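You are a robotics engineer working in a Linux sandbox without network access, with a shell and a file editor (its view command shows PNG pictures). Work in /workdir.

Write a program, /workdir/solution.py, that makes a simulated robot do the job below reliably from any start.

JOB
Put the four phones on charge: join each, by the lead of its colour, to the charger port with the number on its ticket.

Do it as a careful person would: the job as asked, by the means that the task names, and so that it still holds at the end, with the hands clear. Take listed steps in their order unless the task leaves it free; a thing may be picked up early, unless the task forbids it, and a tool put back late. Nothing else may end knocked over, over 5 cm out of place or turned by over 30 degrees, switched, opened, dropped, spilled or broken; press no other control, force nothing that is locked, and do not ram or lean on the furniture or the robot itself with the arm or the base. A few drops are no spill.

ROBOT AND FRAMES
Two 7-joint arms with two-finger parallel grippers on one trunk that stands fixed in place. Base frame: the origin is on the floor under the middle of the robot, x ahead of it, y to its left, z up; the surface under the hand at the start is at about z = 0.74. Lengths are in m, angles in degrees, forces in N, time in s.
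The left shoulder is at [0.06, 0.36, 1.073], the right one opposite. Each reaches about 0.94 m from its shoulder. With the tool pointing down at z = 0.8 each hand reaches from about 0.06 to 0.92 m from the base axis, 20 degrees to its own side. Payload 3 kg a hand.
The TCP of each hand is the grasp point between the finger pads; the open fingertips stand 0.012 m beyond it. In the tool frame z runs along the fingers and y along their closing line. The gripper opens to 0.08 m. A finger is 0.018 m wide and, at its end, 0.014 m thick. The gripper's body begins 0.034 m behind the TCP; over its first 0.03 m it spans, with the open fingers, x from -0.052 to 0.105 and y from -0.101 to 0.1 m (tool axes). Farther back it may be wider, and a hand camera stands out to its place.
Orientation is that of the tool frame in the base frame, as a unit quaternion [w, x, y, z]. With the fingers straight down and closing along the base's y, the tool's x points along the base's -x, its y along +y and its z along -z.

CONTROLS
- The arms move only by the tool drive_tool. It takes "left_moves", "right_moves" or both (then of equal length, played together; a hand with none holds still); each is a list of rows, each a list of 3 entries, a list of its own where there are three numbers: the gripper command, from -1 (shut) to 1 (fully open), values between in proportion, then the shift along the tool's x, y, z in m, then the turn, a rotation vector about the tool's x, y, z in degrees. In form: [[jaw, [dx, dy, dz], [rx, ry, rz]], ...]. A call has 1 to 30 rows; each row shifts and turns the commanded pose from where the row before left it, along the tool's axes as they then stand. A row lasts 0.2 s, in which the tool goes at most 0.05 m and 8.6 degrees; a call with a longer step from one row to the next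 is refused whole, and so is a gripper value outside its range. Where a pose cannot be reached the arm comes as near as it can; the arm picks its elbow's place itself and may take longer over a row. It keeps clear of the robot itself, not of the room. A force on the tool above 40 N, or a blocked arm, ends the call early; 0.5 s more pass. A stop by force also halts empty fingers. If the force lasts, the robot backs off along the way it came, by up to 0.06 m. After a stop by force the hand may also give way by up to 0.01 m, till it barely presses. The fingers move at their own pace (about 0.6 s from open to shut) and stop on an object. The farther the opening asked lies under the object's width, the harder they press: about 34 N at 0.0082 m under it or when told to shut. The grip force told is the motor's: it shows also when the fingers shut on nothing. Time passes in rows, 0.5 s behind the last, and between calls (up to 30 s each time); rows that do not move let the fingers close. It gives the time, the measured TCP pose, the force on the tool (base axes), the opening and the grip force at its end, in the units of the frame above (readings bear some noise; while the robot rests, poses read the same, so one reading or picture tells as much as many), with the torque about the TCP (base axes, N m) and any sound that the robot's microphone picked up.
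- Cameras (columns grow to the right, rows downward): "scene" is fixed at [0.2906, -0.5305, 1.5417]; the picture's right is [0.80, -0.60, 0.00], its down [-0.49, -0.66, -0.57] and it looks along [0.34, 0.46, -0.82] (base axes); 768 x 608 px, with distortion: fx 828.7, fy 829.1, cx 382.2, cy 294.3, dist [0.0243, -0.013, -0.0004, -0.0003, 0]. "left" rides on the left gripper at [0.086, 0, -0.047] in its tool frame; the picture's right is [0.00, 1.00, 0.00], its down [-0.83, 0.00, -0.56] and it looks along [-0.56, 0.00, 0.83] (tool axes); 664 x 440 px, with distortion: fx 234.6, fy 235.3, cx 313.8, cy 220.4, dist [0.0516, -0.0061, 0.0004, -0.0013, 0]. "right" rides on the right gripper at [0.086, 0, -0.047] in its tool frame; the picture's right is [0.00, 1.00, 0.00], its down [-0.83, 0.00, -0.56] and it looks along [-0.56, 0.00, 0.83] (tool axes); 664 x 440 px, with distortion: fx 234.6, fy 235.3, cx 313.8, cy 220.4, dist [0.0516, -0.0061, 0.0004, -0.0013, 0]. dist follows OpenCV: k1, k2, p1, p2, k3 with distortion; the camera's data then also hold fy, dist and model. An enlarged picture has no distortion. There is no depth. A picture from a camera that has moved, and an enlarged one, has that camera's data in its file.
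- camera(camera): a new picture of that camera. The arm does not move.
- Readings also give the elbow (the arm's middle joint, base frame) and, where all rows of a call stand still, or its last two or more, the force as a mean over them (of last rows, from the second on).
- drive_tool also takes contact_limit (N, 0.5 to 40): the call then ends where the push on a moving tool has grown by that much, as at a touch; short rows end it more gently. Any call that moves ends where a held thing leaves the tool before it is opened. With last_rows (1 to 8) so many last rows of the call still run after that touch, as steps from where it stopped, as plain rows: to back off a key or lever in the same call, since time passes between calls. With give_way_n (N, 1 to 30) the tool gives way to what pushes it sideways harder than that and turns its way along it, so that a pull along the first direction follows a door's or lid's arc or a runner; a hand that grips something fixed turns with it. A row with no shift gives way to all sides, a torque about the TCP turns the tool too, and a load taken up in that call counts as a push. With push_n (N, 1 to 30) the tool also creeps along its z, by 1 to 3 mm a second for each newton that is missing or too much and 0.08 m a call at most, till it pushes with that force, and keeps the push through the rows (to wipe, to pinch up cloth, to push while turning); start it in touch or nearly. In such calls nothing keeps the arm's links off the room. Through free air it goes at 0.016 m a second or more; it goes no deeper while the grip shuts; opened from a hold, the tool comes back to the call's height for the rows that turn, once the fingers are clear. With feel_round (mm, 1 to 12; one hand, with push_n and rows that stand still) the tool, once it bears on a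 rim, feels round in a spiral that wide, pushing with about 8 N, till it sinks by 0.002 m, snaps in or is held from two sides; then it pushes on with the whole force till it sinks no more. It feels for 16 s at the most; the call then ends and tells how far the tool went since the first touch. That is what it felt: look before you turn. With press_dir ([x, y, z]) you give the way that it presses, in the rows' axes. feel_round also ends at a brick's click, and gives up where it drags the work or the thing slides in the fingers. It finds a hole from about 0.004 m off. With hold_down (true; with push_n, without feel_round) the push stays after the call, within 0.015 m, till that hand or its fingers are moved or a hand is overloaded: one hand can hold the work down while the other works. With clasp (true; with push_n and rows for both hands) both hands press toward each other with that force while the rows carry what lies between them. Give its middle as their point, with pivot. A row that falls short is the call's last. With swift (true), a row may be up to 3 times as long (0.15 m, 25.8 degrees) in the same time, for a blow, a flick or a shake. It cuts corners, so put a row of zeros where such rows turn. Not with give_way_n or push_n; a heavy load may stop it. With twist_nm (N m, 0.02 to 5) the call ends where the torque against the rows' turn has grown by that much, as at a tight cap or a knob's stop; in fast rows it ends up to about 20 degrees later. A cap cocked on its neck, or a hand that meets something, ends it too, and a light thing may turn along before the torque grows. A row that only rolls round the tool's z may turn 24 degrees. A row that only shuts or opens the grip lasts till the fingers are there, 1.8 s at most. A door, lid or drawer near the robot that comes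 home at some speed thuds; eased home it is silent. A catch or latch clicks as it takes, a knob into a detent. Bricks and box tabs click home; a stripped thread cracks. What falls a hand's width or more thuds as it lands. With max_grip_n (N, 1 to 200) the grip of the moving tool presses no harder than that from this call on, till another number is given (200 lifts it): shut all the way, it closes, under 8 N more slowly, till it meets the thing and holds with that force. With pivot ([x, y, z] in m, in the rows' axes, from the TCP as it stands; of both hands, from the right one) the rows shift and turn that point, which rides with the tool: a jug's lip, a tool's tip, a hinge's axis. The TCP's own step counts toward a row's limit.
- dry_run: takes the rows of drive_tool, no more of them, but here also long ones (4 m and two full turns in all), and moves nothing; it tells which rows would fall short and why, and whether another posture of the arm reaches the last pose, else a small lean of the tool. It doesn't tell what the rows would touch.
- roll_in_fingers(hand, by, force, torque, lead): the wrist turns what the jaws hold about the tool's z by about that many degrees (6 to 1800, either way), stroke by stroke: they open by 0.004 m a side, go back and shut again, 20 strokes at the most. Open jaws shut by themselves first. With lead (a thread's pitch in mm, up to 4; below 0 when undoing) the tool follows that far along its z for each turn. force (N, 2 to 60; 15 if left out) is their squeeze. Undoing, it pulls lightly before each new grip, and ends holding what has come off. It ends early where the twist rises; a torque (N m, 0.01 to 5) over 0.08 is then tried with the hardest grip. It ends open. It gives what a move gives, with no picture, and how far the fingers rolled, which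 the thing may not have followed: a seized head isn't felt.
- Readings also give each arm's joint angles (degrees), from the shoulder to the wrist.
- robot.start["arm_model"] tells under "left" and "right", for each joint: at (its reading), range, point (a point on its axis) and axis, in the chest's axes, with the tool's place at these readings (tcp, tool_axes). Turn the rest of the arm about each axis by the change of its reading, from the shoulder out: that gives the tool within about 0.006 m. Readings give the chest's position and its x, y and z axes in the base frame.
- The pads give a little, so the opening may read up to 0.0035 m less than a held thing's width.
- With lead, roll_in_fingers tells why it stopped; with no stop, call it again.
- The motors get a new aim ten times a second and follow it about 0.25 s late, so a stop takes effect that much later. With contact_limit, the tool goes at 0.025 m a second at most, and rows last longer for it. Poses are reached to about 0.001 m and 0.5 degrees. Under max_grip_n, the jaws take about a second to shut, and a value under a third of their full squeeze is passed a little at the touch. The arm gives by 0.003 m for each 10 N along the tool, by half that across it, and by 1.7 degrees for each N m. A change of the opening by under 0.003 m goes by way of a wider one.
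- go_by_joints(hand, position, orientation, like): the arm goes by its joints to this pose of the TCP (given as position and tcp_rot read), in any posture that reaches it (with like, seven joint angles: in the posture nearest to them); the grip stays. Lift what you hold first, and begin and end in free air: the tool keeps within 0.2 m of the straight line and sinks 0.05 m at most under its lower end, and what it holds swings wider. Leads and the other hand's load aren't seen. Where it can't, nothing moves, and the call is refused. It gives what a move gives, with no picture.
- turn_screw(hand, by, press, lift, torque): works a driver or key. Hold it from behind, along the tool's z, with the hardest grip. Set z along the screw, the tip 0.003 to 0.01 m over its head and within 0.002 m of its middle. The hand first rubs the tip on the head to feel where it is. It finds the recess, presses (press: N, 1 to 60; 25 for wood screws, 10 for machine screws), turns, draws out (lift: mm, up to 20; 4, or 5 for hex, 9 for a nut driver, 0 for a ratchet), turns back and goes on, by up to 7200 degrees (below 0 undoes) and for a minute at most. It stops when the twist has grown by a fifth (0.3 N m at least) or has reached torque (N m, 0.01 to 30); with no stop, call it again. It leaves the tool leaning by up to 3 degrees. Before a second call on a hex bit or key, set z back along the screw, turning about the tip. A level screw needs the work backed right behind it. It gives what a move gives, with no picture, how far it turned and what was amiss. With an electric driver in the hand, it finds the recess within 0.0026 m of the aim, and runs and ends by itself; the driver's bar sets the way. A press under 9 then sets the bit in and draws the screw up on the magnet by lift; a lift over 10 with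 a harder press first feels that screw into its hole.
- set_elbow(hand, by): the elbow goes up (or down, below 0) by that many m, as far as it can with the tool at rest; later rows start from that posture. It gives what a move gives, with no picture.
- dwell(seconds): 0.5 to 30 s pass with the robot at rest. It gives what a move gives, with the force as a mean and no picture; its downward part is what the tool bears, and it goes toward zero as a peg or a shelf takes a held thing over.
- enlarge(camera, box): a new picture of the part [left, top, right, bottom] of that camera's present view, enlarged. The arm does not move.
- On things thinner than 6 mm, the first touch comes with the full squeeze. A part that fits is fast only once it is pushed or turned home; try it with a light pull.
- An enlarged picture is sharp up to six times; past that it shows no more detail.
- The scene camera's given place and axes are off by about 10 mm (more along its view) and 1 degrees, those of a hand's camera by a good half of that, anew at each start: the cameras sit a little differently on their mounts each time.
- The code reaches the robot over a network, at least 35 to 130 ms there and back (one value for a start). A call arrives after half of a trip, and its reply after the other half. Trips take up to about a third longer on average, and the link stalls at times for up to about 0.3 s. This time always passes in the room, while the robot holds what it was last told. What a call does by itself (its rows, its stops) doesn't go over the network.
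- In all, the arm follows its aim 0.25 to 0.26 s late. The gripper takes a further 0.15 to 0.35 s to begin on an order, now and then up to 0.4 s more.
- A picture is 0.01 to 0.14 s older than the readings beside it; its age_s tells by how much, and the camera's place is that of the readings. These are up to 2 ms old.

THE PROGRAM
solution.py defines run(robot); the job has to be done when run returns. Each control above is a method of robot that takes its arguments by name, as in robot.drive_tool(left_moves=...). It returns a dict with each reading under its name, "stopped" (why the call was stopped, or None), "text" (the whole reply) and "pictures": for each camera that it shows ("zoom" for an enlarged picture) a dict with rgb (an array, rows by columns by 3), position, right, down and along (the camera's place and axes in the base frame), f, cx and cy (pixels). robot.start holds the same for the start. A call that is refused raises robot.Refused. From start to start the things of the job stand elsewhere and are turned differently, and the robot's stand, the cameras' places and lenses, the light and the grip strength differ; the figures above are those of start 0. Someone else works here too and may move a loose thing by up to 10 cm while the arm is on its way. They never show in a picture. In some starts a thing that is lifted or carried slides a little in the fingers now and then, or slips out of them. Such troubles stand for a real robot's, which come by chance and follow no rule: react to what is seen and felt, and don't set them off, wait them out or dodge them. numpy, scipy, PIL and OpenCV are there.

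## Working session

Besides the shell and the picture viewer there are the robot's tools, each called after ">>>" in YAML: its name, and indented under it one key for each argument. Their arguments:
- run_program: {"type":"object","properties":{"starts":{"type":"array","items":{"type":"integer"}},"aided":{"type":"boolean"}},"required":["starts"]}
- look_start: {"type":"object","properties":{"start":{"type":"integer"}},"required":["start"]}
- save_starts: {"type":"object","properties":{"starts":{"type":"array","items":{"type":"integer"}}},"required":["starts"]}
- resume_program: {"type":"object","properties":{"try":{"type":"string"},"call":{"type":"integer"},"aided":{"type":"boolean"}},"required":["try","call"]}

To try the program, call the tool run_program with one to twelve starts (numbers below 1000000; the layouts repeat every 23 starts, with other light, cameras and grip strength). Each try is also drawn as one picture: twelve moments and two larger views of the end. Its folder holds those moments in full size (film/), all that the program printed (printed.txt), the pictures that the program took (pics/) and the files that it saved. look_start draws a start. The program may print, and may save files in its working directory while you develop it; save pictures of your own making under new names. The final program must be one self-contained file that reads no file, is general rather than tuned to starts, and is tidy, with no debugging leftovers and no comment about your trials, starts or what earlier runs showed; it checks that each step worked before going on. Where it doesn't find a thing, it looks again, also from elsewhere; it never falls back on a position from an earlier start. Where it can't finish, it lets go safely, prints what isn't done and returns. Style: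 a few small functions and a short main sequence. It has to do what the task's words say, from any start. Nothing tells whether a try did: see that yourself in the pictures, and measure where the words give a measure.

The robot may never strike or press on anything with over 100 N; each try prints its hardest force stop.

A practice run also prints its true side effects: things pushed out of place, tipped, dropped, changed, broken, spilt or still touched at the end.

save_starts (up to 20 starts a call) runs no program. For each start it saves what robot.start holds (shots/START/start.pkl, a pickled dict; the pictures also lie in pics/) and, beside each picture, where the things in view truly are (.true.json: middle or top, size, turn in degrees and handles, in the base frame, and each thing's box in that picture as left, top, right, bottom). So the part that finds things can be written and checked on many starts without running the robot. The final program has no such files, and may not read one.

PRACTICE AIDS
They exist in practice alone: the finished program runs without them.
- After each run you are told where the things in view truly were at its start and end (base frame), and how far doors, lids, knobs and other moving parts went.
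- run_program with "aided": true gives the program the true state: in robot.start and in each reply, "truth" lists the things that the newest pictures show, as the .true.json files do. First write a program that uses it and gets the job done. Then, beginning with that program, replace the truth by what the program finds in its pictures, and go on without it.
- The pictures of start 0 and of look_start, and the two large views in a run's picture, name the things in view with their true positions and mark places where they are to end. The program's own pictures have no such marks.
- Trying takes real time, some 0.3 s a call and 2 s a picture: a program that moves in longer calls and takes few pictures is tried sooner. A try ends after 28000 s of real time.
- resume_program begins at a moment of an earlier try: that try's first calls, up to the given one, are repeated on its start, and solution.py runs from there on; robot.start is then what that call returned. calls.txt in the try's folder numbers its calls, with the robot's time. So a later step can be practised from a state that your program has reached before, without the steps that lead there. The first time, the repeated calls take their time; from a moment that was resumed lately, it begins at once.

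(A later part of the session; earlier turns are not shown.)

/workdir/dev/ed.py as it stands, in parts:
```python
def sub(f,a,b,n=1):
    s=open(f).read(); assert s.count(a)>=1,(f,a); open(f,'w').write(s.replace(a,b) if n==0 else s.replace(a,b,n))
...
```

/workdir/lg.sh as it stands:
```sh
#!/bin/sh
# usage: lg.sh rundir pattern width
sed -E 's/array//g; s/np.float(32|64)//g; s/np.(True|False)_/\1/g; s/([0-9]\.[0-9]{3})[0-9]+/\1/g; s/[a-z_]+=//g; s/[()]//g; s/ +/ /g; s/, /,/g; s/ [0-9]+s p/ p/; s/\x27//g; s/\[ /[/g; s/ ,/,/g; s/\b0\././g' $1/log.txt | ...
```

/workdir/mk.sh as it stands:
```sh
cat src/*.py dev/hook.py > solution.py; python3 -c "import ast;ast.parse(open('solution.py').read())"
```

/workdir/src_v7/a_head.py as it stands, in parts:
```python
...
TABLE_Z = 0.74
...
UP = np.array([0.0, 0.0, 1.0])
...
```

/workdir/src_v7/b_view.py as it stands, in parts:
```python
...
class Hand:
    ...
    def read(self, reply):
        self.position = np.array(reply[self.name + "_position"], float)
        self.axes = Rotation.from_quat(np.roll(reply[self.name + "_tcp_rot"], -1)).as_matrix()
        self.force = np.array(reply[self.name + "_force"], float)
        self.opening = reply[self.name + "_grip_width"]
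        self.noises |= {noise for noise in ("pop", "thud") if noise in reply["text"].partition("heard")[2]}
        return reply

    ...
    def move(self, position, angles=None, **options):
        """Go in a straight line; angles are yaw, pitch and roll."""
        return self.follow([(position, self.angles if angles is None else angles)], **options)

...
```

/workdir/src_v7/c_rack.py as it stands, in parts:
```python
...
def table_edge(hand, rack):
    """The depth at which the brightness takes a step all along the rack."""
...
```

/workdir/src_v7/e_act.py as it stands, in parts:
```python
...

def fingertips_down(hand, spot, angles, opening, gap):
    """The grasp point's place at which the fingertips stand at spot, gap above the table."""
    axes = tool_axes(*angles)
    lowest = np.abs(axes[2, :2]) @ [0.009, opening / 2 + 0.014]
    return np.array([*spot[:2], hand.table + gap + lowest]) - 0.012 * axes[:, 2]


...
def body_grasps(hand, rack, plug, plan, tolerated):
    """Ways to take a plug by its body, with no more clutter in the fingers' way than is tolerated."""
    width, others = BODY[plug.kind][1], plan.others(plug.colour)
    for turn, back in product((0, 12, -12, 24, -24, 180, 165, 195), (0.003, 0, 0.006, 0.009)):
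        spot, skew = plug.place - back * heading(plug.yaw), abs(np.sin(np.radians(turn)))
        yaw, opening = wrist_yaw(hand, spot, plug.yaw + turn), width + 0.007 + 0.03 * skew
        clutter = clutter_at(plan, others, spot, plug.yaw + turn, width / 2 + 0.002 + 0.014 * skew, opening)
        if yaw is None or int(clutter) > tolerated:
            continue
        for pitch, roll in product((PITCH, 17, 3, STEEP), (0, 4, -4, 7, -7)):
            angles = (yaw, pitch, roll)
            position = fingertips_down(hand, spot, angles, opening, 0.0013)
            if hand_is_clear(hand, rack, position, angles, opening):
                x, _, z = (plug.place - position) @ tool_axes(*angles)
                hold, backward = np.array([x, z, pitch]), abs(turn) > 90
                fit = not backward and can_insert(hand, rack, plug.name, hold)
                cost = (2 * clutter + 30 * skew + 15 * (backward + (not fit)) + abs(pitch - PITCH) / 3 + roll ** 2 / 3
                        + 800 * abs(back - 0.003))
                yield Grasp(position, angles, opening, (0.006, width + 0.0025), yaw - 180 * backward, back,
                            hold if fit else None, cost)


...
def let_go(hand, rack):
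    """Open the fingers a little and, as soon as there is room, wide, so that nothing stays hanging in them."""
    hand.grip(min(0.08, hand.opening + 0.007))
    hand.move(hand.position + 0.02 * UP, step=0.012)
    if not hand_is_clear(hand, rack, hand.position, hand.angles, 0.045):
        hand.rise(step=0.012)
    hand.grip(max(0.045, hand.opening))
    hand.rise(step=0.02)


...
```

```bash
cd /workdir && cat src/b_view.py src/c_rack.py
```

```text
# ---------------------------------------------------------------- cameras and arms

class View:
    """A picture from a hand's camera, with the geometry to map places onto it."""

    def __init__(self, picture, hand, enlarged=False):
        self.hand, self.tool_place, self.tool_axes = hand, hand.position, hand.axes
        self.rgb = picture["rgb"].astype(np.float32)
        self.focal = np.array([picture["f"], picture.get("fy", picture["f"])])
        self.centre = np.array([picture["cx"], picture["cy"]])
        self.dist = np.asarray(picture.get("dist", np.zeros(5)), float)
        self.given_place = np.asarray(picture["position"], float)
        self.given_axes = Rotation.from_matrix(np.transpose([picture[k] for k in ("right", "down", "along")]))
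        self.clear = np.ones(self.rgb.shape[:2], np.float32)
        if not enlarged:
            self.clear[int(self.centre[1] + 0.28 * self.focal[1]):] = 0  # the fingers show there

    def pose(self, mount=None):
        """True place and axes of the camera; mount is its shift and turn from the given ones."""
        mount = self.hand.mount if mount is None else mount
        axes = self.given_axes * Rotation.from_rotvec(mount[3:6])
        return self.given_place + self.given_axes.apply(mount[:3]), axes.as_matrix()

    def from_tool(self, points):
        return self.tool_place + points @ self.tool_axes.T

    def bearings(self, points, mount=None):
        place, axes = self.pose(mount)
        local = (points - place) @ axes
        return local / np.maximum(local[..., 2:], 1e-3)

    def pixels(self, points):
        x, y, _ = np.moveaxis(self.bearings(points), -1, 0)
        k1, k2, p1, p2, k3 = self.dist
        r2 = np.minimum(x * x + y * y, 4.0)
        gain = 1 + r2 * (k1 + r2 * (k2 + r2 * k3))
        bent = [x * gain + 2 * p1 * x * y + p2 * (r2 + 2 * x * x), y * gain + p1 * (r2 + 2 * y * y) + 2 * p2 * x * y]
        return np.stack(bent, -1) * self.focal + self.centre

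    def sample(self, points, *images):
        """The images' values at a grid of places."""
        where = self.pixels(points).astype(np.float32)
        return [cv2.remap(image, where, None, cv2.INTER_LINEAR) for image in images]

    def on_level(self, bearings, z, mount=None):
        place, axes = self.pose(mount)
        rays = bearings @ axes.T
        return place + rays * (z - place[2]) / rays[..., 2:]

    @cached_property
    def colours(self):
        """For each lead colour, how strongly (0 to 1) each pixel shows it."""
        hue, saturation, value = cv2.split(cv2.cvtColor(self.rgb / self.hand.grey, cv2.COLOR_RGB2HSV))
        glare = np.clip((self.rgb.max(2) - 215) / 30, 0, 1)  # it pales the colours
        vivid = saturation * value / (value + 0.02) + 1.5 * glare * (saturation - 0.17).clip(min=0)
        inside = {name: (high - low) / 2 - abs(wrapped(hue - (low + high) / 2)) for name, (low, high) in HUES.items()}
        return {name: np.clip(vivid / SATURATION[name] / 0.6 - 0.45, 0, 1) * np.clip(inside[name] / 5, 0, 1)
                for name in HUES}


class Hand:
    """One arm with its gripper and camera."""

    def __init__(self, robot, name):
        self.robot, self.name = robot, name
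        self.side = 1 if name == "left" else -1
        self.shoulder = np.array([0.06, 0.36 * self.side, 1.073])
        self.mount, self.grey, self.table = np.zeros(6), np.ones(3, np.float32), TABLE_Z
        self.ports = {}  # the ports' places as this hand's camera measured them
        self.grip_box = None  # the part of the camera's picture that shows what the fingers hold
        self.angles, self.jaw = np.array([0.0, 0.0, 0.0]), 1.0
        self.tried = []  # where it has tried to grasp
        self.noises = set()  # heard since the last check: a plug that leaves its port pops, one that falls thuds
        self.read(robot.start)

    def read(self, reply):
        self.position = np.array(reply[self.name + "_position"], float)
        self.axes = Rotation.from_quat(np.roll(reply[self.name + "_tcp_rot"], -1)).as_matrix()
        self.force = np.array(reply[self.name + "_force"], float)
        self.opening = reply[self.name + "_grip_width"]
        self.noises |= {noise for noise in ("pop", "thud") if noise in reply["text"].partition("heard")[2]}
        return reply

    def spare_reach(self, position, angles):
        """How far the arm is from being stretched out at that pose."""
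        fingers = tool_axes(*angles)[:, 2]
        span = position - 0.207 * fingers - self.shoulder
        along = span @ fingers
        return 0.719 - np.hypot(along, np.linalg.norm(np.cross(span, fingers), axis=-1) - 0.088)

    def within_reach(self, position, angles):
        """The position, drawn toward the shoulder as far as the arm needs."""
        position = np.array(position, float)
        inward = (self.shoulder - position) * [1, 1, 0]
        while self.spare_reach(position, angles) < 0.02:
            position += 0.005 * inward / np.linalg.norm(inward)
        return position

    def drive(self, rows, **options):
        for first in range(0, len(rows), 30):
            reply = self.read(self.robot.drive_tool(**{self.name + "_moves": rows[first:first + 30]}, **options))
            if reply["stopped"]:
                break
        return reply

    def measured_angles(self, near_yaw):
        yaw, roll, lean = Rotation.from_matrix(self.axes @ tool_axes(0, 0).T).as_euler("ZXY", degrees=True)
        return np.array([near_yaw + wrapped(yaw - near_yaw), -lean, roll])

    def follow(self, waypoints, step=0.04, **options):
        """Go through (position, angles) in straight lines. With options, a stop is the caller's affair."""
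        position, angles, rows = self.position, self.measured_angles(self.angles[0]), []
        for goal, goal_angles in waypoints:
            shift, turn = goal - position, goal_angles - angles
            count = int(max(np.linalg.norm(shift) / step, np.abs(turn).sum() / 7)) + 1
            poses = [tool_axes(*(angles + turn * k / count)) for k in range(count + 1)]
            for before, after in zip(poses, poses[1:]):
                twist = Rotation.from_matrix(before.T @ after).as_rotvec(degrees=True)
                rows.append([self.jaw, (shift @ before / count).tolist(), twist.tolist()])
            position, angles = goal, np.array(goal_angles, float)
        reply, halfway, self.angles = self.drive(rows, **options), (self.angles[0] + angles[0]) / 2, angles
        if not options and (reply["stopped"] or np.linalg.norm(position - self.position) > 0.02):
            self.angles = self.measured_angles(halfway)
            raise Trouble(f"the {self.name} arm did not get where it was sent ({reply['stopped']})")
        return reply

    def move(self, position, angles=None, **options):
        """Go in a straight line; angles are yaw, pitch and roll."""
        return self.follow([(position, self.angles if angles is None else angles)], **options)

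    def settle(self, position, tolerance=0.0007):
        """Correct the position until the readings agree with it."""
        for _ in range(5):
            miss = position - self.position
            if np.abs(miss).max() < tolerance:
                break
            self.move(self.position + 0.75 * miss)

    def grip(self, opening):
        self.jaw = opening / 0.04 - 1
        self.drive([[self.jaw, [0, 0, 0], [0, 0, 0]]])

    def look(self, box=None):
        self.read(self.robot.dwell(seconds=0.5))
        if box is None:
            return View(self.robot.camera(camera=self.name)["pictures"][self.name], self)
        return View(self.robot.enlarge(camera=self.name, box=box)["pictures"]["zoom"], self, enlarged=True)

    def look_from(self, position, angles):
        self.move(self.within_reach(position, angles), angles)
        return self.look()

    def rise(self, height=CARRY_HEIGHT, step=0.04):
        if self.position[2] < self.table + height - 0.005:
            self.move(np.array([*self.position[:2], self.table + height]), step=step)

    def swing(self, position, angles):
        """Go to a pose high over the table by the joints, which unwinds the shoulder on the way."""
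        if distance(position, self.position) < 0.01:
            return
        self.rise(0.19)
        turn = np.roll(Rotation.from_matrix(tool_axes(*angles)).as_quat(), 1)
        with suppress(self.robot.Refused):
            self.read(self.robot.go_by_joints(hand=self.name, position=position.tolist(), orientation=turn.tolist(),
                                              like=EASY_JOINTS))
        if distance(position, self.position) < 0.02:
            self.angles = self.measured_angles(angles[0])
        else:
            self.move(position, angles)

    def park(self):
        """Go out of the other arm's way."""
        self.swing(np.array([0.6, 0.54 * self.side, 0.96]), (0, 0, 0))

# ---------------------------------------------------------------- camera calibration

def table_patches(view, points):
    """The table's grain seen from above, and where nothing covers it."""
    balanced = view.rgb / view.hand.grey
    tint = cv2.blur(np.ptp(balanced, axis=2) / (balanced.max(2) + 0.07), (3, 3))
    grain, bare = view.sample(points, np.log(balanced.mean(2) + 0.07), view.clear * (tint < 0.17))
    grain = cv2.GaussianBlur(grain, (0, 0), 0.8) - cv2.GaussianBlur(grain, (0, 0), 3)
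    return grain, cv2.erode((bare > 0.99).astype(np.uint8), np.ones((29, 29)), borderValue=0)


def match_table(views, points, search):
    """Bearings of the same spots of the table in pairs of views."""
    maps, half, matches = [table_patches(view, points) for view in views], 12, []
    edge = half + search
    for (a, (grain_a, bare_a)), (b, (grain_b, bare_b)) in combinations(zip(views, maps), 2):
        pairs = []
        for r, c in product(range(edge, points.shape[0] - edge, 16), range(edge, points.shape[1] - edge, 16)):
            if bare_a[r, c] and bare_b[r, c]:
                score, at = best_match(grain_b[r - edge:r + edge + 1, c - edge:c + edge + 1],
                                       grain_a[r - half:r + half + 1, c - half:c + half + 1])
                if score > 0.72:
                    pairs.append([points[r, c], points[r, c] + np.append(at - edge, 0) * 0.001])
        if pairs:
            pairs = np.array(pairs)
            matches.append((a, a.bearings(pairs[:, 0]), b, b.bearings(pairs[:, 1])))
    return matches


def calibrate(hand, views, front):
    """Find the camera's true mounting and the table's height, such that all views agree."""
    def misfit(x):
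        gaps = [(a.on_level(p, x[6], x) - b.on_level(q, x[6], x))[:, :2].ravel() for a, p, b, q in matches]
        return 1000 * np.concatenate(gaps)

    for search, scale in ((16, 1.0), (5, 0.3), (3, 0.2)):
        corner = np.array([front[0] - 0.24, front[1] - 0.27, hand.table])
        matches = match_table(views, grid(corner, [0.001, 0, 0], [0, 0.001, 0], (245, 540)), search)
        if len(matches) < len(views):
            raise Trouble(f"the {hand.name} camera shows too little of the table")
        fit = least_squares(misfit, np.append(hand.mount, hand.table), loss="soft_l1", f_scale=scale, x_scale=0.005)
        fit = least_squares(misfit, fit.x, loss="cauchy", f_scale=scale, x_scale=0.005)
        hand.mount, hand.table = fit.x[:6], fit.x[6]
    note("calibrated", hand.name, len(fit.fun), np.median(abs(fit.fun)), hand.mount[:3] * 1000, np.degrees(hand.mount[3:]), hand.table)
    if np.median(abs(fit.fun)) > 0.5:
        raise Trouble(f"the {hand.name} camera's views disagree")


# ---------------------------------------------------------------- phones, charger and tickets

@dataclass
class Rack:
    """The row of phones with the charger among them."""
    middle: np.ndarray  # middle of the line of the charger's ports
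    yaw: float  # direction in which plugs go in
    phones: dict  # colour -> place of the phone's port
    slots: dict = field(default_factory=dict)  # colour -> its charger port, counted from the left
    seated: set = field(default_factory=set)  # (colour, kind) of the plugs that are in
    edge: float = None  # depth of the table's front edge

    @property
    def inward(self):
        return heading(self.yaw)

    @property
    def left(self):
        return heading(self.yaw + 90)

    @property
    def half_width(self):
        return max(abs(self.local(port)[1]) for port in self.phones.values()) + 0.045

    def local(self, points):
        """Depth behind the ports' face and distance to the left of the charger's middle."""
        return (points - self.middle) @ self.inward, (points - self.middle) @ self.left

    def place(self, depth, left):
        """The place at the height of the ports that has these local coordinates."""
        return self.middle + depth * self.inward + left * self.left

    def charger_port(self, slot):
        return self.place(0, (1.5 - slot) * PORT_SPACING)

    def way(self, colour):
        """1 if the phone stands to the left of its charger port, else -1."""
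        return np.sign((self.port(colour, "narrow") - self.port(colour, "wide")) @ self.left)

    def port(self, colour, kind, hand=None):
        """Where a plug belongs, by that hand's own measure if it has one."""
        if kind == "narrow":
            name, place = colour, self.phones[colour]
        else:
            name = self.slots[colour]
            place = self.charger_port(name)
        return hand.ports.get(name, np.array([*place[:2], hand.table + PORT_HEIGHT])) if hand else place

    def box_of(self, colour, kind=None):
        """A phone or a seated plug as a box: depth from, to; left from, to; height from, to."""
        left = self.local(self.port(colour, kind or "narrow"))[1]
        if kind:
            return -0.038, 0, left - 0.009, left + 0.009, PORT_HEIGHT - 0.005, PORT_HEIGHT + 0.005
        return 0, 0.16, left - 0.04, left + 0.04, PORT_HEIGHT - 0.008, PHONE_HEIGHT

    def boxes(self):
        """All that stands on the table."""
        boxes = [(0, 0.11, -0.079, 0.079, 0, CHARGER_HEIGHT)] + [self.box_of(*name) for name in self.seated]
        for colour in self.phones:
            _, _, right, left, _, top = phone = self.box_of(colour)
            strap = (0.085, 0.115, right - 0.01, left + 0.01, 0, top + 0.007)
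            boxes += [phone, strap, (0.005, 0.16, right - 0.014, left + 0.014, 0, 0.04)]
        return boxes

    def height(self, points, margin):
        """The height over the table of whatever stands within margin of each point."""
        depth, left = self.local(points)
        return np.max([top * (np.max([d0 - depth, depth - d1, l0 - left, left - l1], axis=0) < margin)
                       for d0, d1, l0, l1, _, top in self.boxes()], axis=0)

    def face(self, middle, half_width, half_height, pixel):
        """An upright picture grid on the ports' face."""
        shape = (2 * round(half_height / pixel) + 1, 2 * round(half_width / pixel) + 1)
        corner = middle + pixel * (shape[0] // 2 * UP + shape[1] // 2 * self.left)
        return grid(corner, -pixel * UP, -pixel * self.left, shape)


def find_phone(views, colour):
    """The place of a phone's port, from its coloured frame round a dark screen with a white ticket."""
    points = grid(np.array([0.6, -0.55, TABLE_Z + PHONE_HEIGHT]), [0.002, 0, 0], [0, 0.002, 0], (200, 550))
    frame, screen, ticket = np.zeros((3, 42, 39), np.float32)
    frame[:3, 4:-4] = frame[4:, :3] = frame[4:, -3:] = 1
    screen[4:-2, 4:7] = screen[4:-2, -7:-4] = screen[33:, 4:-4] = 1
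    ticket[8:29, 9:14] = ticket[8:29, -14:-9] = 1
    best, place = 0.3, None
    for view in views:
        light = (view.rgb / view.hand.grey).min(2)
        layers = view.sample(points, view.colours[colour], np.clip(1.6 - 2 * light, 0, 1), np.clip(light, 0, 1))
        score = np.prod([cv2.matchTemplate(layer, part / part.sum(), cv2.TM_CCORR)
                         for layer, part in zip(layers, (frame, screen, ticket))], axis=0)
        r, c = np.unravel_index(score.argmax(), score.shape)
        if score[r, c] > best:
            best, place = score[r, c], points[r, c + 19] + (PORT_HEIGHT - PHONE_HEIGHT) * UP
    if place is None:
        raise Trouble(f"the {colour} phone is not to be seen")
    return place


def line_yaw(points):
    """The direction square to a row of points."""
    points = np.array(points)
    return -np.degrees(np.arctan(np.polyfit(points[:, 1], points[:, 0], 1)[0]))


def find_rack(views):
    """The phones, and the charger in the widest gap between them."""
    phones = {colour: find_phone(views, colour) for colour in HUES}
    row = np.array(sorted(phones.values(), key=lambda place: place[1]))
    gap = np.diff(row[:, 1]).argmax()
    return Rack(row[gap:gap + 2].mean(0), line_yaw(row), phones)


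def sight_port(view, rack, guess, width, height, search):
    """Where a dark opening of that size shows on the face near the guess, or None."""
    pixel, margin = 0.00025, 0.002
    points = rack.face(guess, width / 2 + margin + search, height / 2 + margin + search, pixel)
    bright, clear = view.sample(points, view.rgb.max(2), view.clear)
    towards = guess - view.pose()[0]
    if clear.min() < 0.99 or towards @ rack.inward < 0.5 * np.linalg.norm(towards):
        return None
    hole = np.zeros((2 * round(height / 2 / pixel) + 1, 2 * round(width / 2 / pixel) + 1), np.float32)
    template = cv2.GaussianBlur(np.pad(hole, round(margin / pixel), constant_values=1), (0, 0), 2.5)
    score, at = best_match(bright, template)
    return points[0, 0] - pixel * (at[0] * UP + at[1] * rack.left) if score > 0.75 else None


def locate_port(views, rack, guess, width, height):
    """A port's place where the lines of sight from several views meet, or None."""
    for search in (0.009, 0.002):
        sights = [(view.pose()[0], sight_port(view, rack, guess, width, height, search)) for view in views]
        sights = [(eye, (spot - eye) / np.linalg.norm(spot - eye)) for eye, spot in sights if spot is not None]
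        if len(sights) < 2:
            return None
        eyes, rays = np.moveaxis(sights, 1, 0)
        fit = least_squares(lambda x: np.append(np.cross(x - eyes, rays), 0.02 * (x - guess)), guess,
                            loss="soft_l1", f_scale=0.0003, x_scale=0.001, gtol=None)
        guess = fit.x
    return guess


def locate_ports(views, rack):
    """All ports that these views show: the phones' by colour, the charger's by place from the left."""
    ports = {colour: locate_port(views, rack, place, 0.009, 0.004) for colour, place in rack.phones.items()}
    for slot in range(4):
        ports[slot] = locate_port(views, rack, rack.charger_port(slot), 0.0135, 0.0055)
    return {name: place for name, place in ports.items() if place is not None}


def glyph(picture):
    """The digit in the middle of an upright picture, scaled to a standard size, or None."""
    _, ink = cv2.threshold(np.clip(picture, 0, 255).astype(np.uint8), 0, 1, cv2.THRESH_BINARY_INV | cv2.THRESH_OTSU)
    count, labels, stats, _ = cv2.connectedComponentsWithStats(ink)
    inner = [k for k in range(1, count) if stats[k, 0] > 0 and stats[k, 0] + stats[k, 2] < ink.shape[1]]
    if not inner:
        return None
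    k = max(inner, key=lambda k: stats[k, 4])
    left, top, width, height = stats[k, :4]
    scale = 48 / height
    shift = [[scale, 0, 20 - scale * (left + width / 2)], [0, scale, 4 - scale * top]]
    digit = cv2.GaussianBlur(cv2.warpAffine((labels == k).astype(np.float32), np.array(shift), (40, 56)), (0, 0), 1.5)
    return (digit - digit.mean()) / digit.std()


def glyphs(views, points):
    """The digit on a grid of places, from each view that shows all of it."""
    samples = [view.sample(points, view.rgb.mean(2), view.clear) for view in views]
    digits = [glyph(picture) for picture, clear in samples if clear.min() > 0.99]
    return [digit for digit in digits if digit is not None]


def read_tickets(views, rack):
    """For each phone, the charger port whose printed number looks like the one on its ticket."""
    labels = [glyphs(views, rack.face(rack.charger_port(slot) + 0.0215 * UP, 0.014, 0.0155, 0.0004))
              for slot in range(4)]
    likeness = np.zeros((4, 4))
    for row, (colour, port) in enumerate(rack.phones.items()):
        corner = port + 0.063 * rack.inward + 0.021 * rack.left + (PHONE_HEIGHT - PORT_HEIGHT) * UP
        ticket = glyphs(views, grid(corner, -0.0005 * rack.inward, -0.0005 * rack.left, (104, 85)))
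        if not ticket or not all(labels):
            raise Trouble(f"the {colour} phone's ticket or the charger's numbers can't be seen")
        likeness[row] = [np.median([np.mean(a * b) for a, b in product(ticket, label)]) for label in labels]
    rows, slots = linear_sum_assignment(-likeness)
    note("tickets", slots, likeness[rows, slots])
    if likeness[rows, slots].min() < 0.75:
        raise Trouble("the tickets can't be read")
    return dict(zip(rack.phones, slots.tolist()))


def table_edge(hand, rack):
    """The depth at which the brightness takes a step all along the rack."""
    depths = np.arange(-0.3, -0.14, 0.002)
    corner = rack.place(depths[0], 0.2 * hand.side - 0.15) - PORT_HEIGHT * UP
    points = grid(corner, 0.002 * rack.inward, 0.003 * rack.left, (len(depths), 100))
    view = look_down(hand, rack, points[35, 50], 0.25)
    hand.park()
    profile = np.median(np.log(view.sample(points, view.rgb)[0] + 20), axis=1)
    profile = median_filter(profile, (13, 1))  # without thin lines, such as leads or joints in the floor
    return depths[1 + np.linalg.norm(profile[2:] - profile[:-2], axis=1).argmax()]


def overview(hand, aside):
    """A view of the whole work place; it also tells what grey looks like to this camera."""
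    view = hand.look_from([0.6 + aside, (0.17 + aside) * hand.side, 1.0], (0, 15, 0))
    points = grid(np.array([0.58, -0.25, TABLE_Z]), [0.005, 0, 0], [0, 0.005, 0], (30, 100))
    rgb, clear = view.sample(points, view.rgb, view.clear)
    hand.grey = np.median(rgb[clear > 0.99], axis=0)
    return view


def study_half(hand, rack, aside):
    """Look at this hand's half of the rack from several poses, and calibrate its camera on them."""
    poses = [(-0.08, 0.20, 0.17, -45, 10, 0), (-0.05, 0.20, 0.12, 0, 10, 0), (-0.10, 0.17, 0.15, 0, 0, 20),
             (-0.07, 0.12, 0.13, 0, 22, 0), (-0.10, 0.12, 0.14, 0, -10, 0), (-0.10, 0.06, 0.15, 0, 5, -20),
             (-0.05, 0.04, 0.12, 0, 10, 0), (-0.07, 0.06, 0.16, 45, 10, 0)]
    views = []
    for depth, out, height, yaw, pitch, roll in poses:
        place = rack.place(depth + aside / 2, (out + aside) * hand.side)
        angles = (rack.yaw + yaw * hand.side, pitch, -roll * hand.side)
        views.append(hand.look_from([*place[:2], TABLE_Z + height], angles))
    hand.park()
    calibrate(hand, views, rack.place(0, 0.12 * hand.side))
    column, row = views[0].pixels(views[0].from_tool(np.array([-0.002, 0, 0.009]))).astype(int).tolist()
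    hand.grip_box = [column - 66, row - 44, column + 66, row + 44]
    return views


def study_rack(hands, aside):
    """Find the rack, each hand's ports in it, and which charger port each phone is to have."""
    wide_views = [overview(hand, aside) for hand in hands]
    for hand in hands:
        hand.park()
    rack = find_rack(wide_views)
    close_views = [study_half(hand, rack, aside) for hand in hands]
    rack = find_rack(wide_views)
    for hand, views in zip(hands, close_views):
        hand.ports = locate_ports(views, rack)
    ports = {name: [hand.ports[name] for hand in hands if name in hand.ports] for name in (*HUES, *range(4))}
    if not all(ports.values()):
        raise Trouble("not all ports are to be seen")
    ports = {name: np.mean(places, axis=0) for name, places in ports.items()}
    rack = Rack(np.mean([ports[slot] for slot in range(4)], axis=0), line_yaw(list(ports.values())),
                {colour: ports[colour] for colour in HUES})
    note("rack", rack.middle, rack.yaw, {n: (hands[0].ports[n] - hands[1].ports[n]) * 1000 for n in ports if all(n in h.ports for h in hands)})
    rack.slots = read_tickets(wide_views + sum(close_views, []), rack)
    rack.edge = table_edge(hands[0], rack)
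    note("edge", rack.edge)
    return rack
```

```bash
cd /workdir && grep -n "\.table" src/*.py | cut -c1-170; cat dev/ed.py; cat st.sh; cat sm.sh
```

```text
src/b_view.py:68:        self.mount, self.grey, self.table = np.zeros(6), np.ones(3, np.float32), TABLE_Z
src/b_view.py:154:        if self.position[2] < self.table + height - 0.005:
src/b_view.py:155:            self.move(np.array([*self.position[:2], self.table + height]), step=step)
src/c_rack.py:37:        corner = np.array([front[0] - 0.24, front[1] - 0.27, hand.table])
src/c_rack.py:41:        fit = least_squares(misfit, np.append(hand.mount, hand.table), loss="soft_l1", f_scale=scale, x_scale=0.005)
src/c_rack.py:43:        hand.mount, hand.table = fit.x[:6], fit.x[6]
src/c_rack.py:44:    note("calibrated", hand.name, len(fit.fun), np.median(abs(fit.fun)), hand.mount[:3] * 1000, np.degrees(hand.mount[3:]), hand.table)
src/c_rack.py:95:        return hand.ports.get(name, np.array([*place[:2], hand.table + PORT_HEIGHT])) if hand else place
src/d_plugs.py:38:        self.origin = np.array([*(middle[:2] - pixel * (np.array(shape) // 2)), view.hand.table + level])
src/d_plugs.py:46:                fill_hull(hidden, self.pixels(turned(corners, rack.yaw) + [*rack.middle[:2], view.hand.table]))
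src/d_plugs.py:131:        hand.swing(hand.within_reach([*place[:2], hand.table + 0.22], angles), angles)
src/d_plugs.py:139:    return hand.look_from([*place[:2], hand.table + height] - tool_axes(*angles) @ [0.086, 0, -0.047], angles)
src/d_plugs.py:161:    seen = fit_lying(Plan(view, replace(rack, seated=set()), home, (0.033, 0.033), 0.0004, home[2] - hand.table), *name)
src/e_act.py:27:            and np.all(points[:, 2] - hand.table >= np.where(below > 0, below + 0.002, -0.001)))
src/e_act.py:52:    return np.array([*spot[:2], hand.table + gap + lowest]) - 0.012 * axes[:, 2]
src/e_act.py:135:    return turned(local, rack.yaw) + [*rack.middle[:2], hand.table + 0.004], gaps
src/e_act.py:196:    hand.move(np.array([*position[:2], hand.table + CARRY_HEIGHT]), angles)
src/e_act.py:253:        position, angles = np.array([*(place + offset)[:2], hand.table + height]), np.array([yaw, pitch, 0])
src/e_act.py:278:    places, parts = bow(top, np.array([*end[:2], hand.table + CARRY_HEIGHT]), -rack.inward, length - CARRY_HEIGHT)
src/e_act.py:299:            carry_to(hand, rack, np.array([*above[:2], hand.table + CARRY_HEIGHT]), angles)
def sub(f,a,b,n=1):
    s=open(f).read(); assert s.count(a)>=1,(f,a); open(f,'w').write(s.replace(a,b) if n==0 else s.replace(a,b,n))
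def between(f,a,b,new):
    s=open(f).read(); i=s.index(a); j=s.index(b,i) if b else len(s); open(f,'w').write(s[:i]+new+s[j:])
H,V,C,D,E,Z=['/workdir/src/'+n for n in ('a_head.py','b_view.py','c_rack.py','d_plugs.py','e_act.py','z_main.py')]
#!/bin/sh
# one line per run
for d in runs/$1_*; do echo "$d rounds $(grep -c '== survey' $d/log.txt) troubles $(grep -c TROUBLE $d/log.txt) pops $(grep -c 'heard: .*pop' $d/log.txt) miss $(grep push $d/log.txt | grep -c False) pressed $(grep -c pressed $d/log.txt) stops $(grep -c STOPPED $d/log.txt) $(grep END $d/log.txt | cut -c1-100)"; done
#!/bin/sh
# short story of a run: sm.sh rundir [fromcall] [tocall]
./lg.sh $1 "survey|TROUBLE|TEXT|STOP|push|END|grasp|lay|pressed|unwound|CRASH" 170 | awk -F'[[ ]' -v a=${2:-0} -v b=${3:-9999} '$2>=a && $2<=b' | sed -E 's/== survey/==/; s/ ahead 3 / /; s/\.([] ,])/\1/g; s/narrow/n/g; s/wide/w/g; s/the fingers //; s/grasp (.)[a-z]* /\1 /; s/push .*True.*/IN/; s/push .*False.*/MISS/; s/layout [a-z]+,(.) [a-z]+ [-0-9.]+ (\[.*\]).*/L\1 \2/; s/([0-9]{2})\.[0-9]+/\1/g; s/ True//; s/,0\]/]/; s/unwound.*/unw/; s/cant get at.*/NOGRASP/; s/ +\]/]/g' | awk '/==/{printf "\n%s", $0; k=0; next}{sub(/^\[[0-9]+ p[0-9]+\] /,""); if ($0 ~ /^L[nw] / && !k) next; k=1; printf " | %s", $0}' | cut -c1-200; echo
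```

```bash
cd /workdir && cat > /tmp/e8.py <<'EOF'
exec(open('/workdir/dev/ed.py').read())
sub(C, """    edge: float = None  # depth of the table's front edge
""", """    edge: float = None  # depth of the table's front edge
    table: float = TABLE_Z  # the table's height, by both hands' cameras
""")
sub(C, """    rack.edge = table_edge(hands[0], rack)
""", """    rack.edge, rack.table = table_edge(hands[0], rack), np.mean([hand.table for hand in hands])
""")
sub(E, "points[:, 2] - hand.table >= np.where", "points[:, 2] - rack.table >= np.where")
sub(E, "def fingertips_down(hand, spot,", "def fingertips_down(rack, spot,")
sub(E, "hand.table + gap + lowest", "rack.table + gap + lowest")
sub(E, "fingertips_down(hand, ", "fingertips_down(rack, ", 0)
sub(E, "opening, 0.0013)", "opening, 0.0018)")
sub(E, """    hand.move(hand.position + 0.02 * UP, step=0.012)
""", """    hand.move(hand.position + 0.02 * UP - 0.006 * rack.inward, step=0.012)
""")
EOF
python /tmp/e8.py && diff -r src_v7 src; grep -n "down" runs/027_start2303/log.txt | cut -c1-140 | head -30
```

```text
diff -r src_v7/c_rack.py src/c_rack.py
59a60
>     table: float = TABLE_Z  # the table's height, by both hands' cameras
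293c294
<     rack.edge = table_edge(hands[0], rack)
---
>     rack.edge, rack.table = table_edge(hands[0], rack), np.mean([hand.table for hand in hands])
diff -r src_v7/e_act.py src/e_act.py
27c27
<             and np.all(points[:, 2] - hand.table >= np.where(below > 0, below + 0.002, -0.001)))
---
>             and np.all(points[:, 2] - rack.table >= np.where(below > 0, below + 0.002, -0.001)))
48c48
< def fingertips_down(hand, spot, angles, opening, gap):
---
> def fingertips_down(rack, spot, angles, opening, gap):
52c52
<     return np.array([*spot[:2], hand.table + gap + lowest]) - 0.012 * axes[:, 2]
---
>     return np.array([*spot[:2], rack.table + gap + lowest]) - 0.012 * axes[:, 2]
78c78
<             position = fingertips_down(hand, spot, angles, opening, 0.0013)
---
>             position = fingertips_down(rack, spot, angles, opening, 0.0018)
101c101
<             position = fingertips_down(hand, spot, (along + turn, pitch, 0), opening, 0.0003)
---
>             position = fingertips_down(rack, spot, (along + turn, pitch, 0), opening, 0.0003)
226c226
<     hand.move(hand.position + 0.02 * UP, step=0.012)
---
>     hand.move(hand.position + 0.02 * UP - 0.006 * rack.inward, step=0.012)
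296c296
<         position = fingertips_down(hand, fingers, angles, grasp.opening, 0.002)
---
>         position = fingertips_down(rack, fingers, angles, grasp.opening, 0.002)
373c373
<             position = hand.within_reach(fingertips_down(hand, spot, angles, hand.opening, 0.003), angles)
---
>             position = hand.within_reach(fingertips_down(rack, spot, angles, hand.opening, 0.003), angles)
9:[79 111s p22] down [ 0.4212 -0.7953 -0.7894] [ 0.4 -0.3 0.2] False
15:[109 171s p25] down [-0.0871 0.5118 -0.4894] [ 0.1 -0.4 0.3] False
21:[138 229s p28] down [ 0.3346 0.9563 -0.3264] [-1. 0.1 0.5] False
27:[168 286s p31] down [-0.165 -0.229 0.9736] [1.1 0.5 0.4] False
33:[198 343s p34] down [ 0.0106 -1.0158 -0.4264] [ 0.4 -0.7 0.5] False
41:[232 410s p38] down [-0.1343 -0.8984 -0.3894] [-0.4 0.2 -0.4] False
48:[260 449s p42] down [0.2744 0.9561 0.1106] [ 0.1 -1.1 -0.2] False
57:[295 517s p46] down [-0.5668 -0.1948 -0.8264] [0.2 0.4 0.8] True
64:[322 556s p50] down [-0.365 -0.471 0.0106] [ 0. -0.4 0.1] False
72:[355 616s p54] down [ 0.4974 -0.4798 0.2039] [ 0.2 -0.1 0.3] False
79:[384 658s p58] down [-0.5539 -0.7219 0.0736] [ 0.6 1.1 -0.8] False
87:[417 719s p62] down [ 0.3636 -0.0688 -0.3264] [-0.5 -0.6 0.1] False
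```

```bash
cd /workdir && sh mk.sh && awk 'length>120' src/*.py | grep -v "note(" | head; cp -r src src_v8
```

```text
(no output)
```

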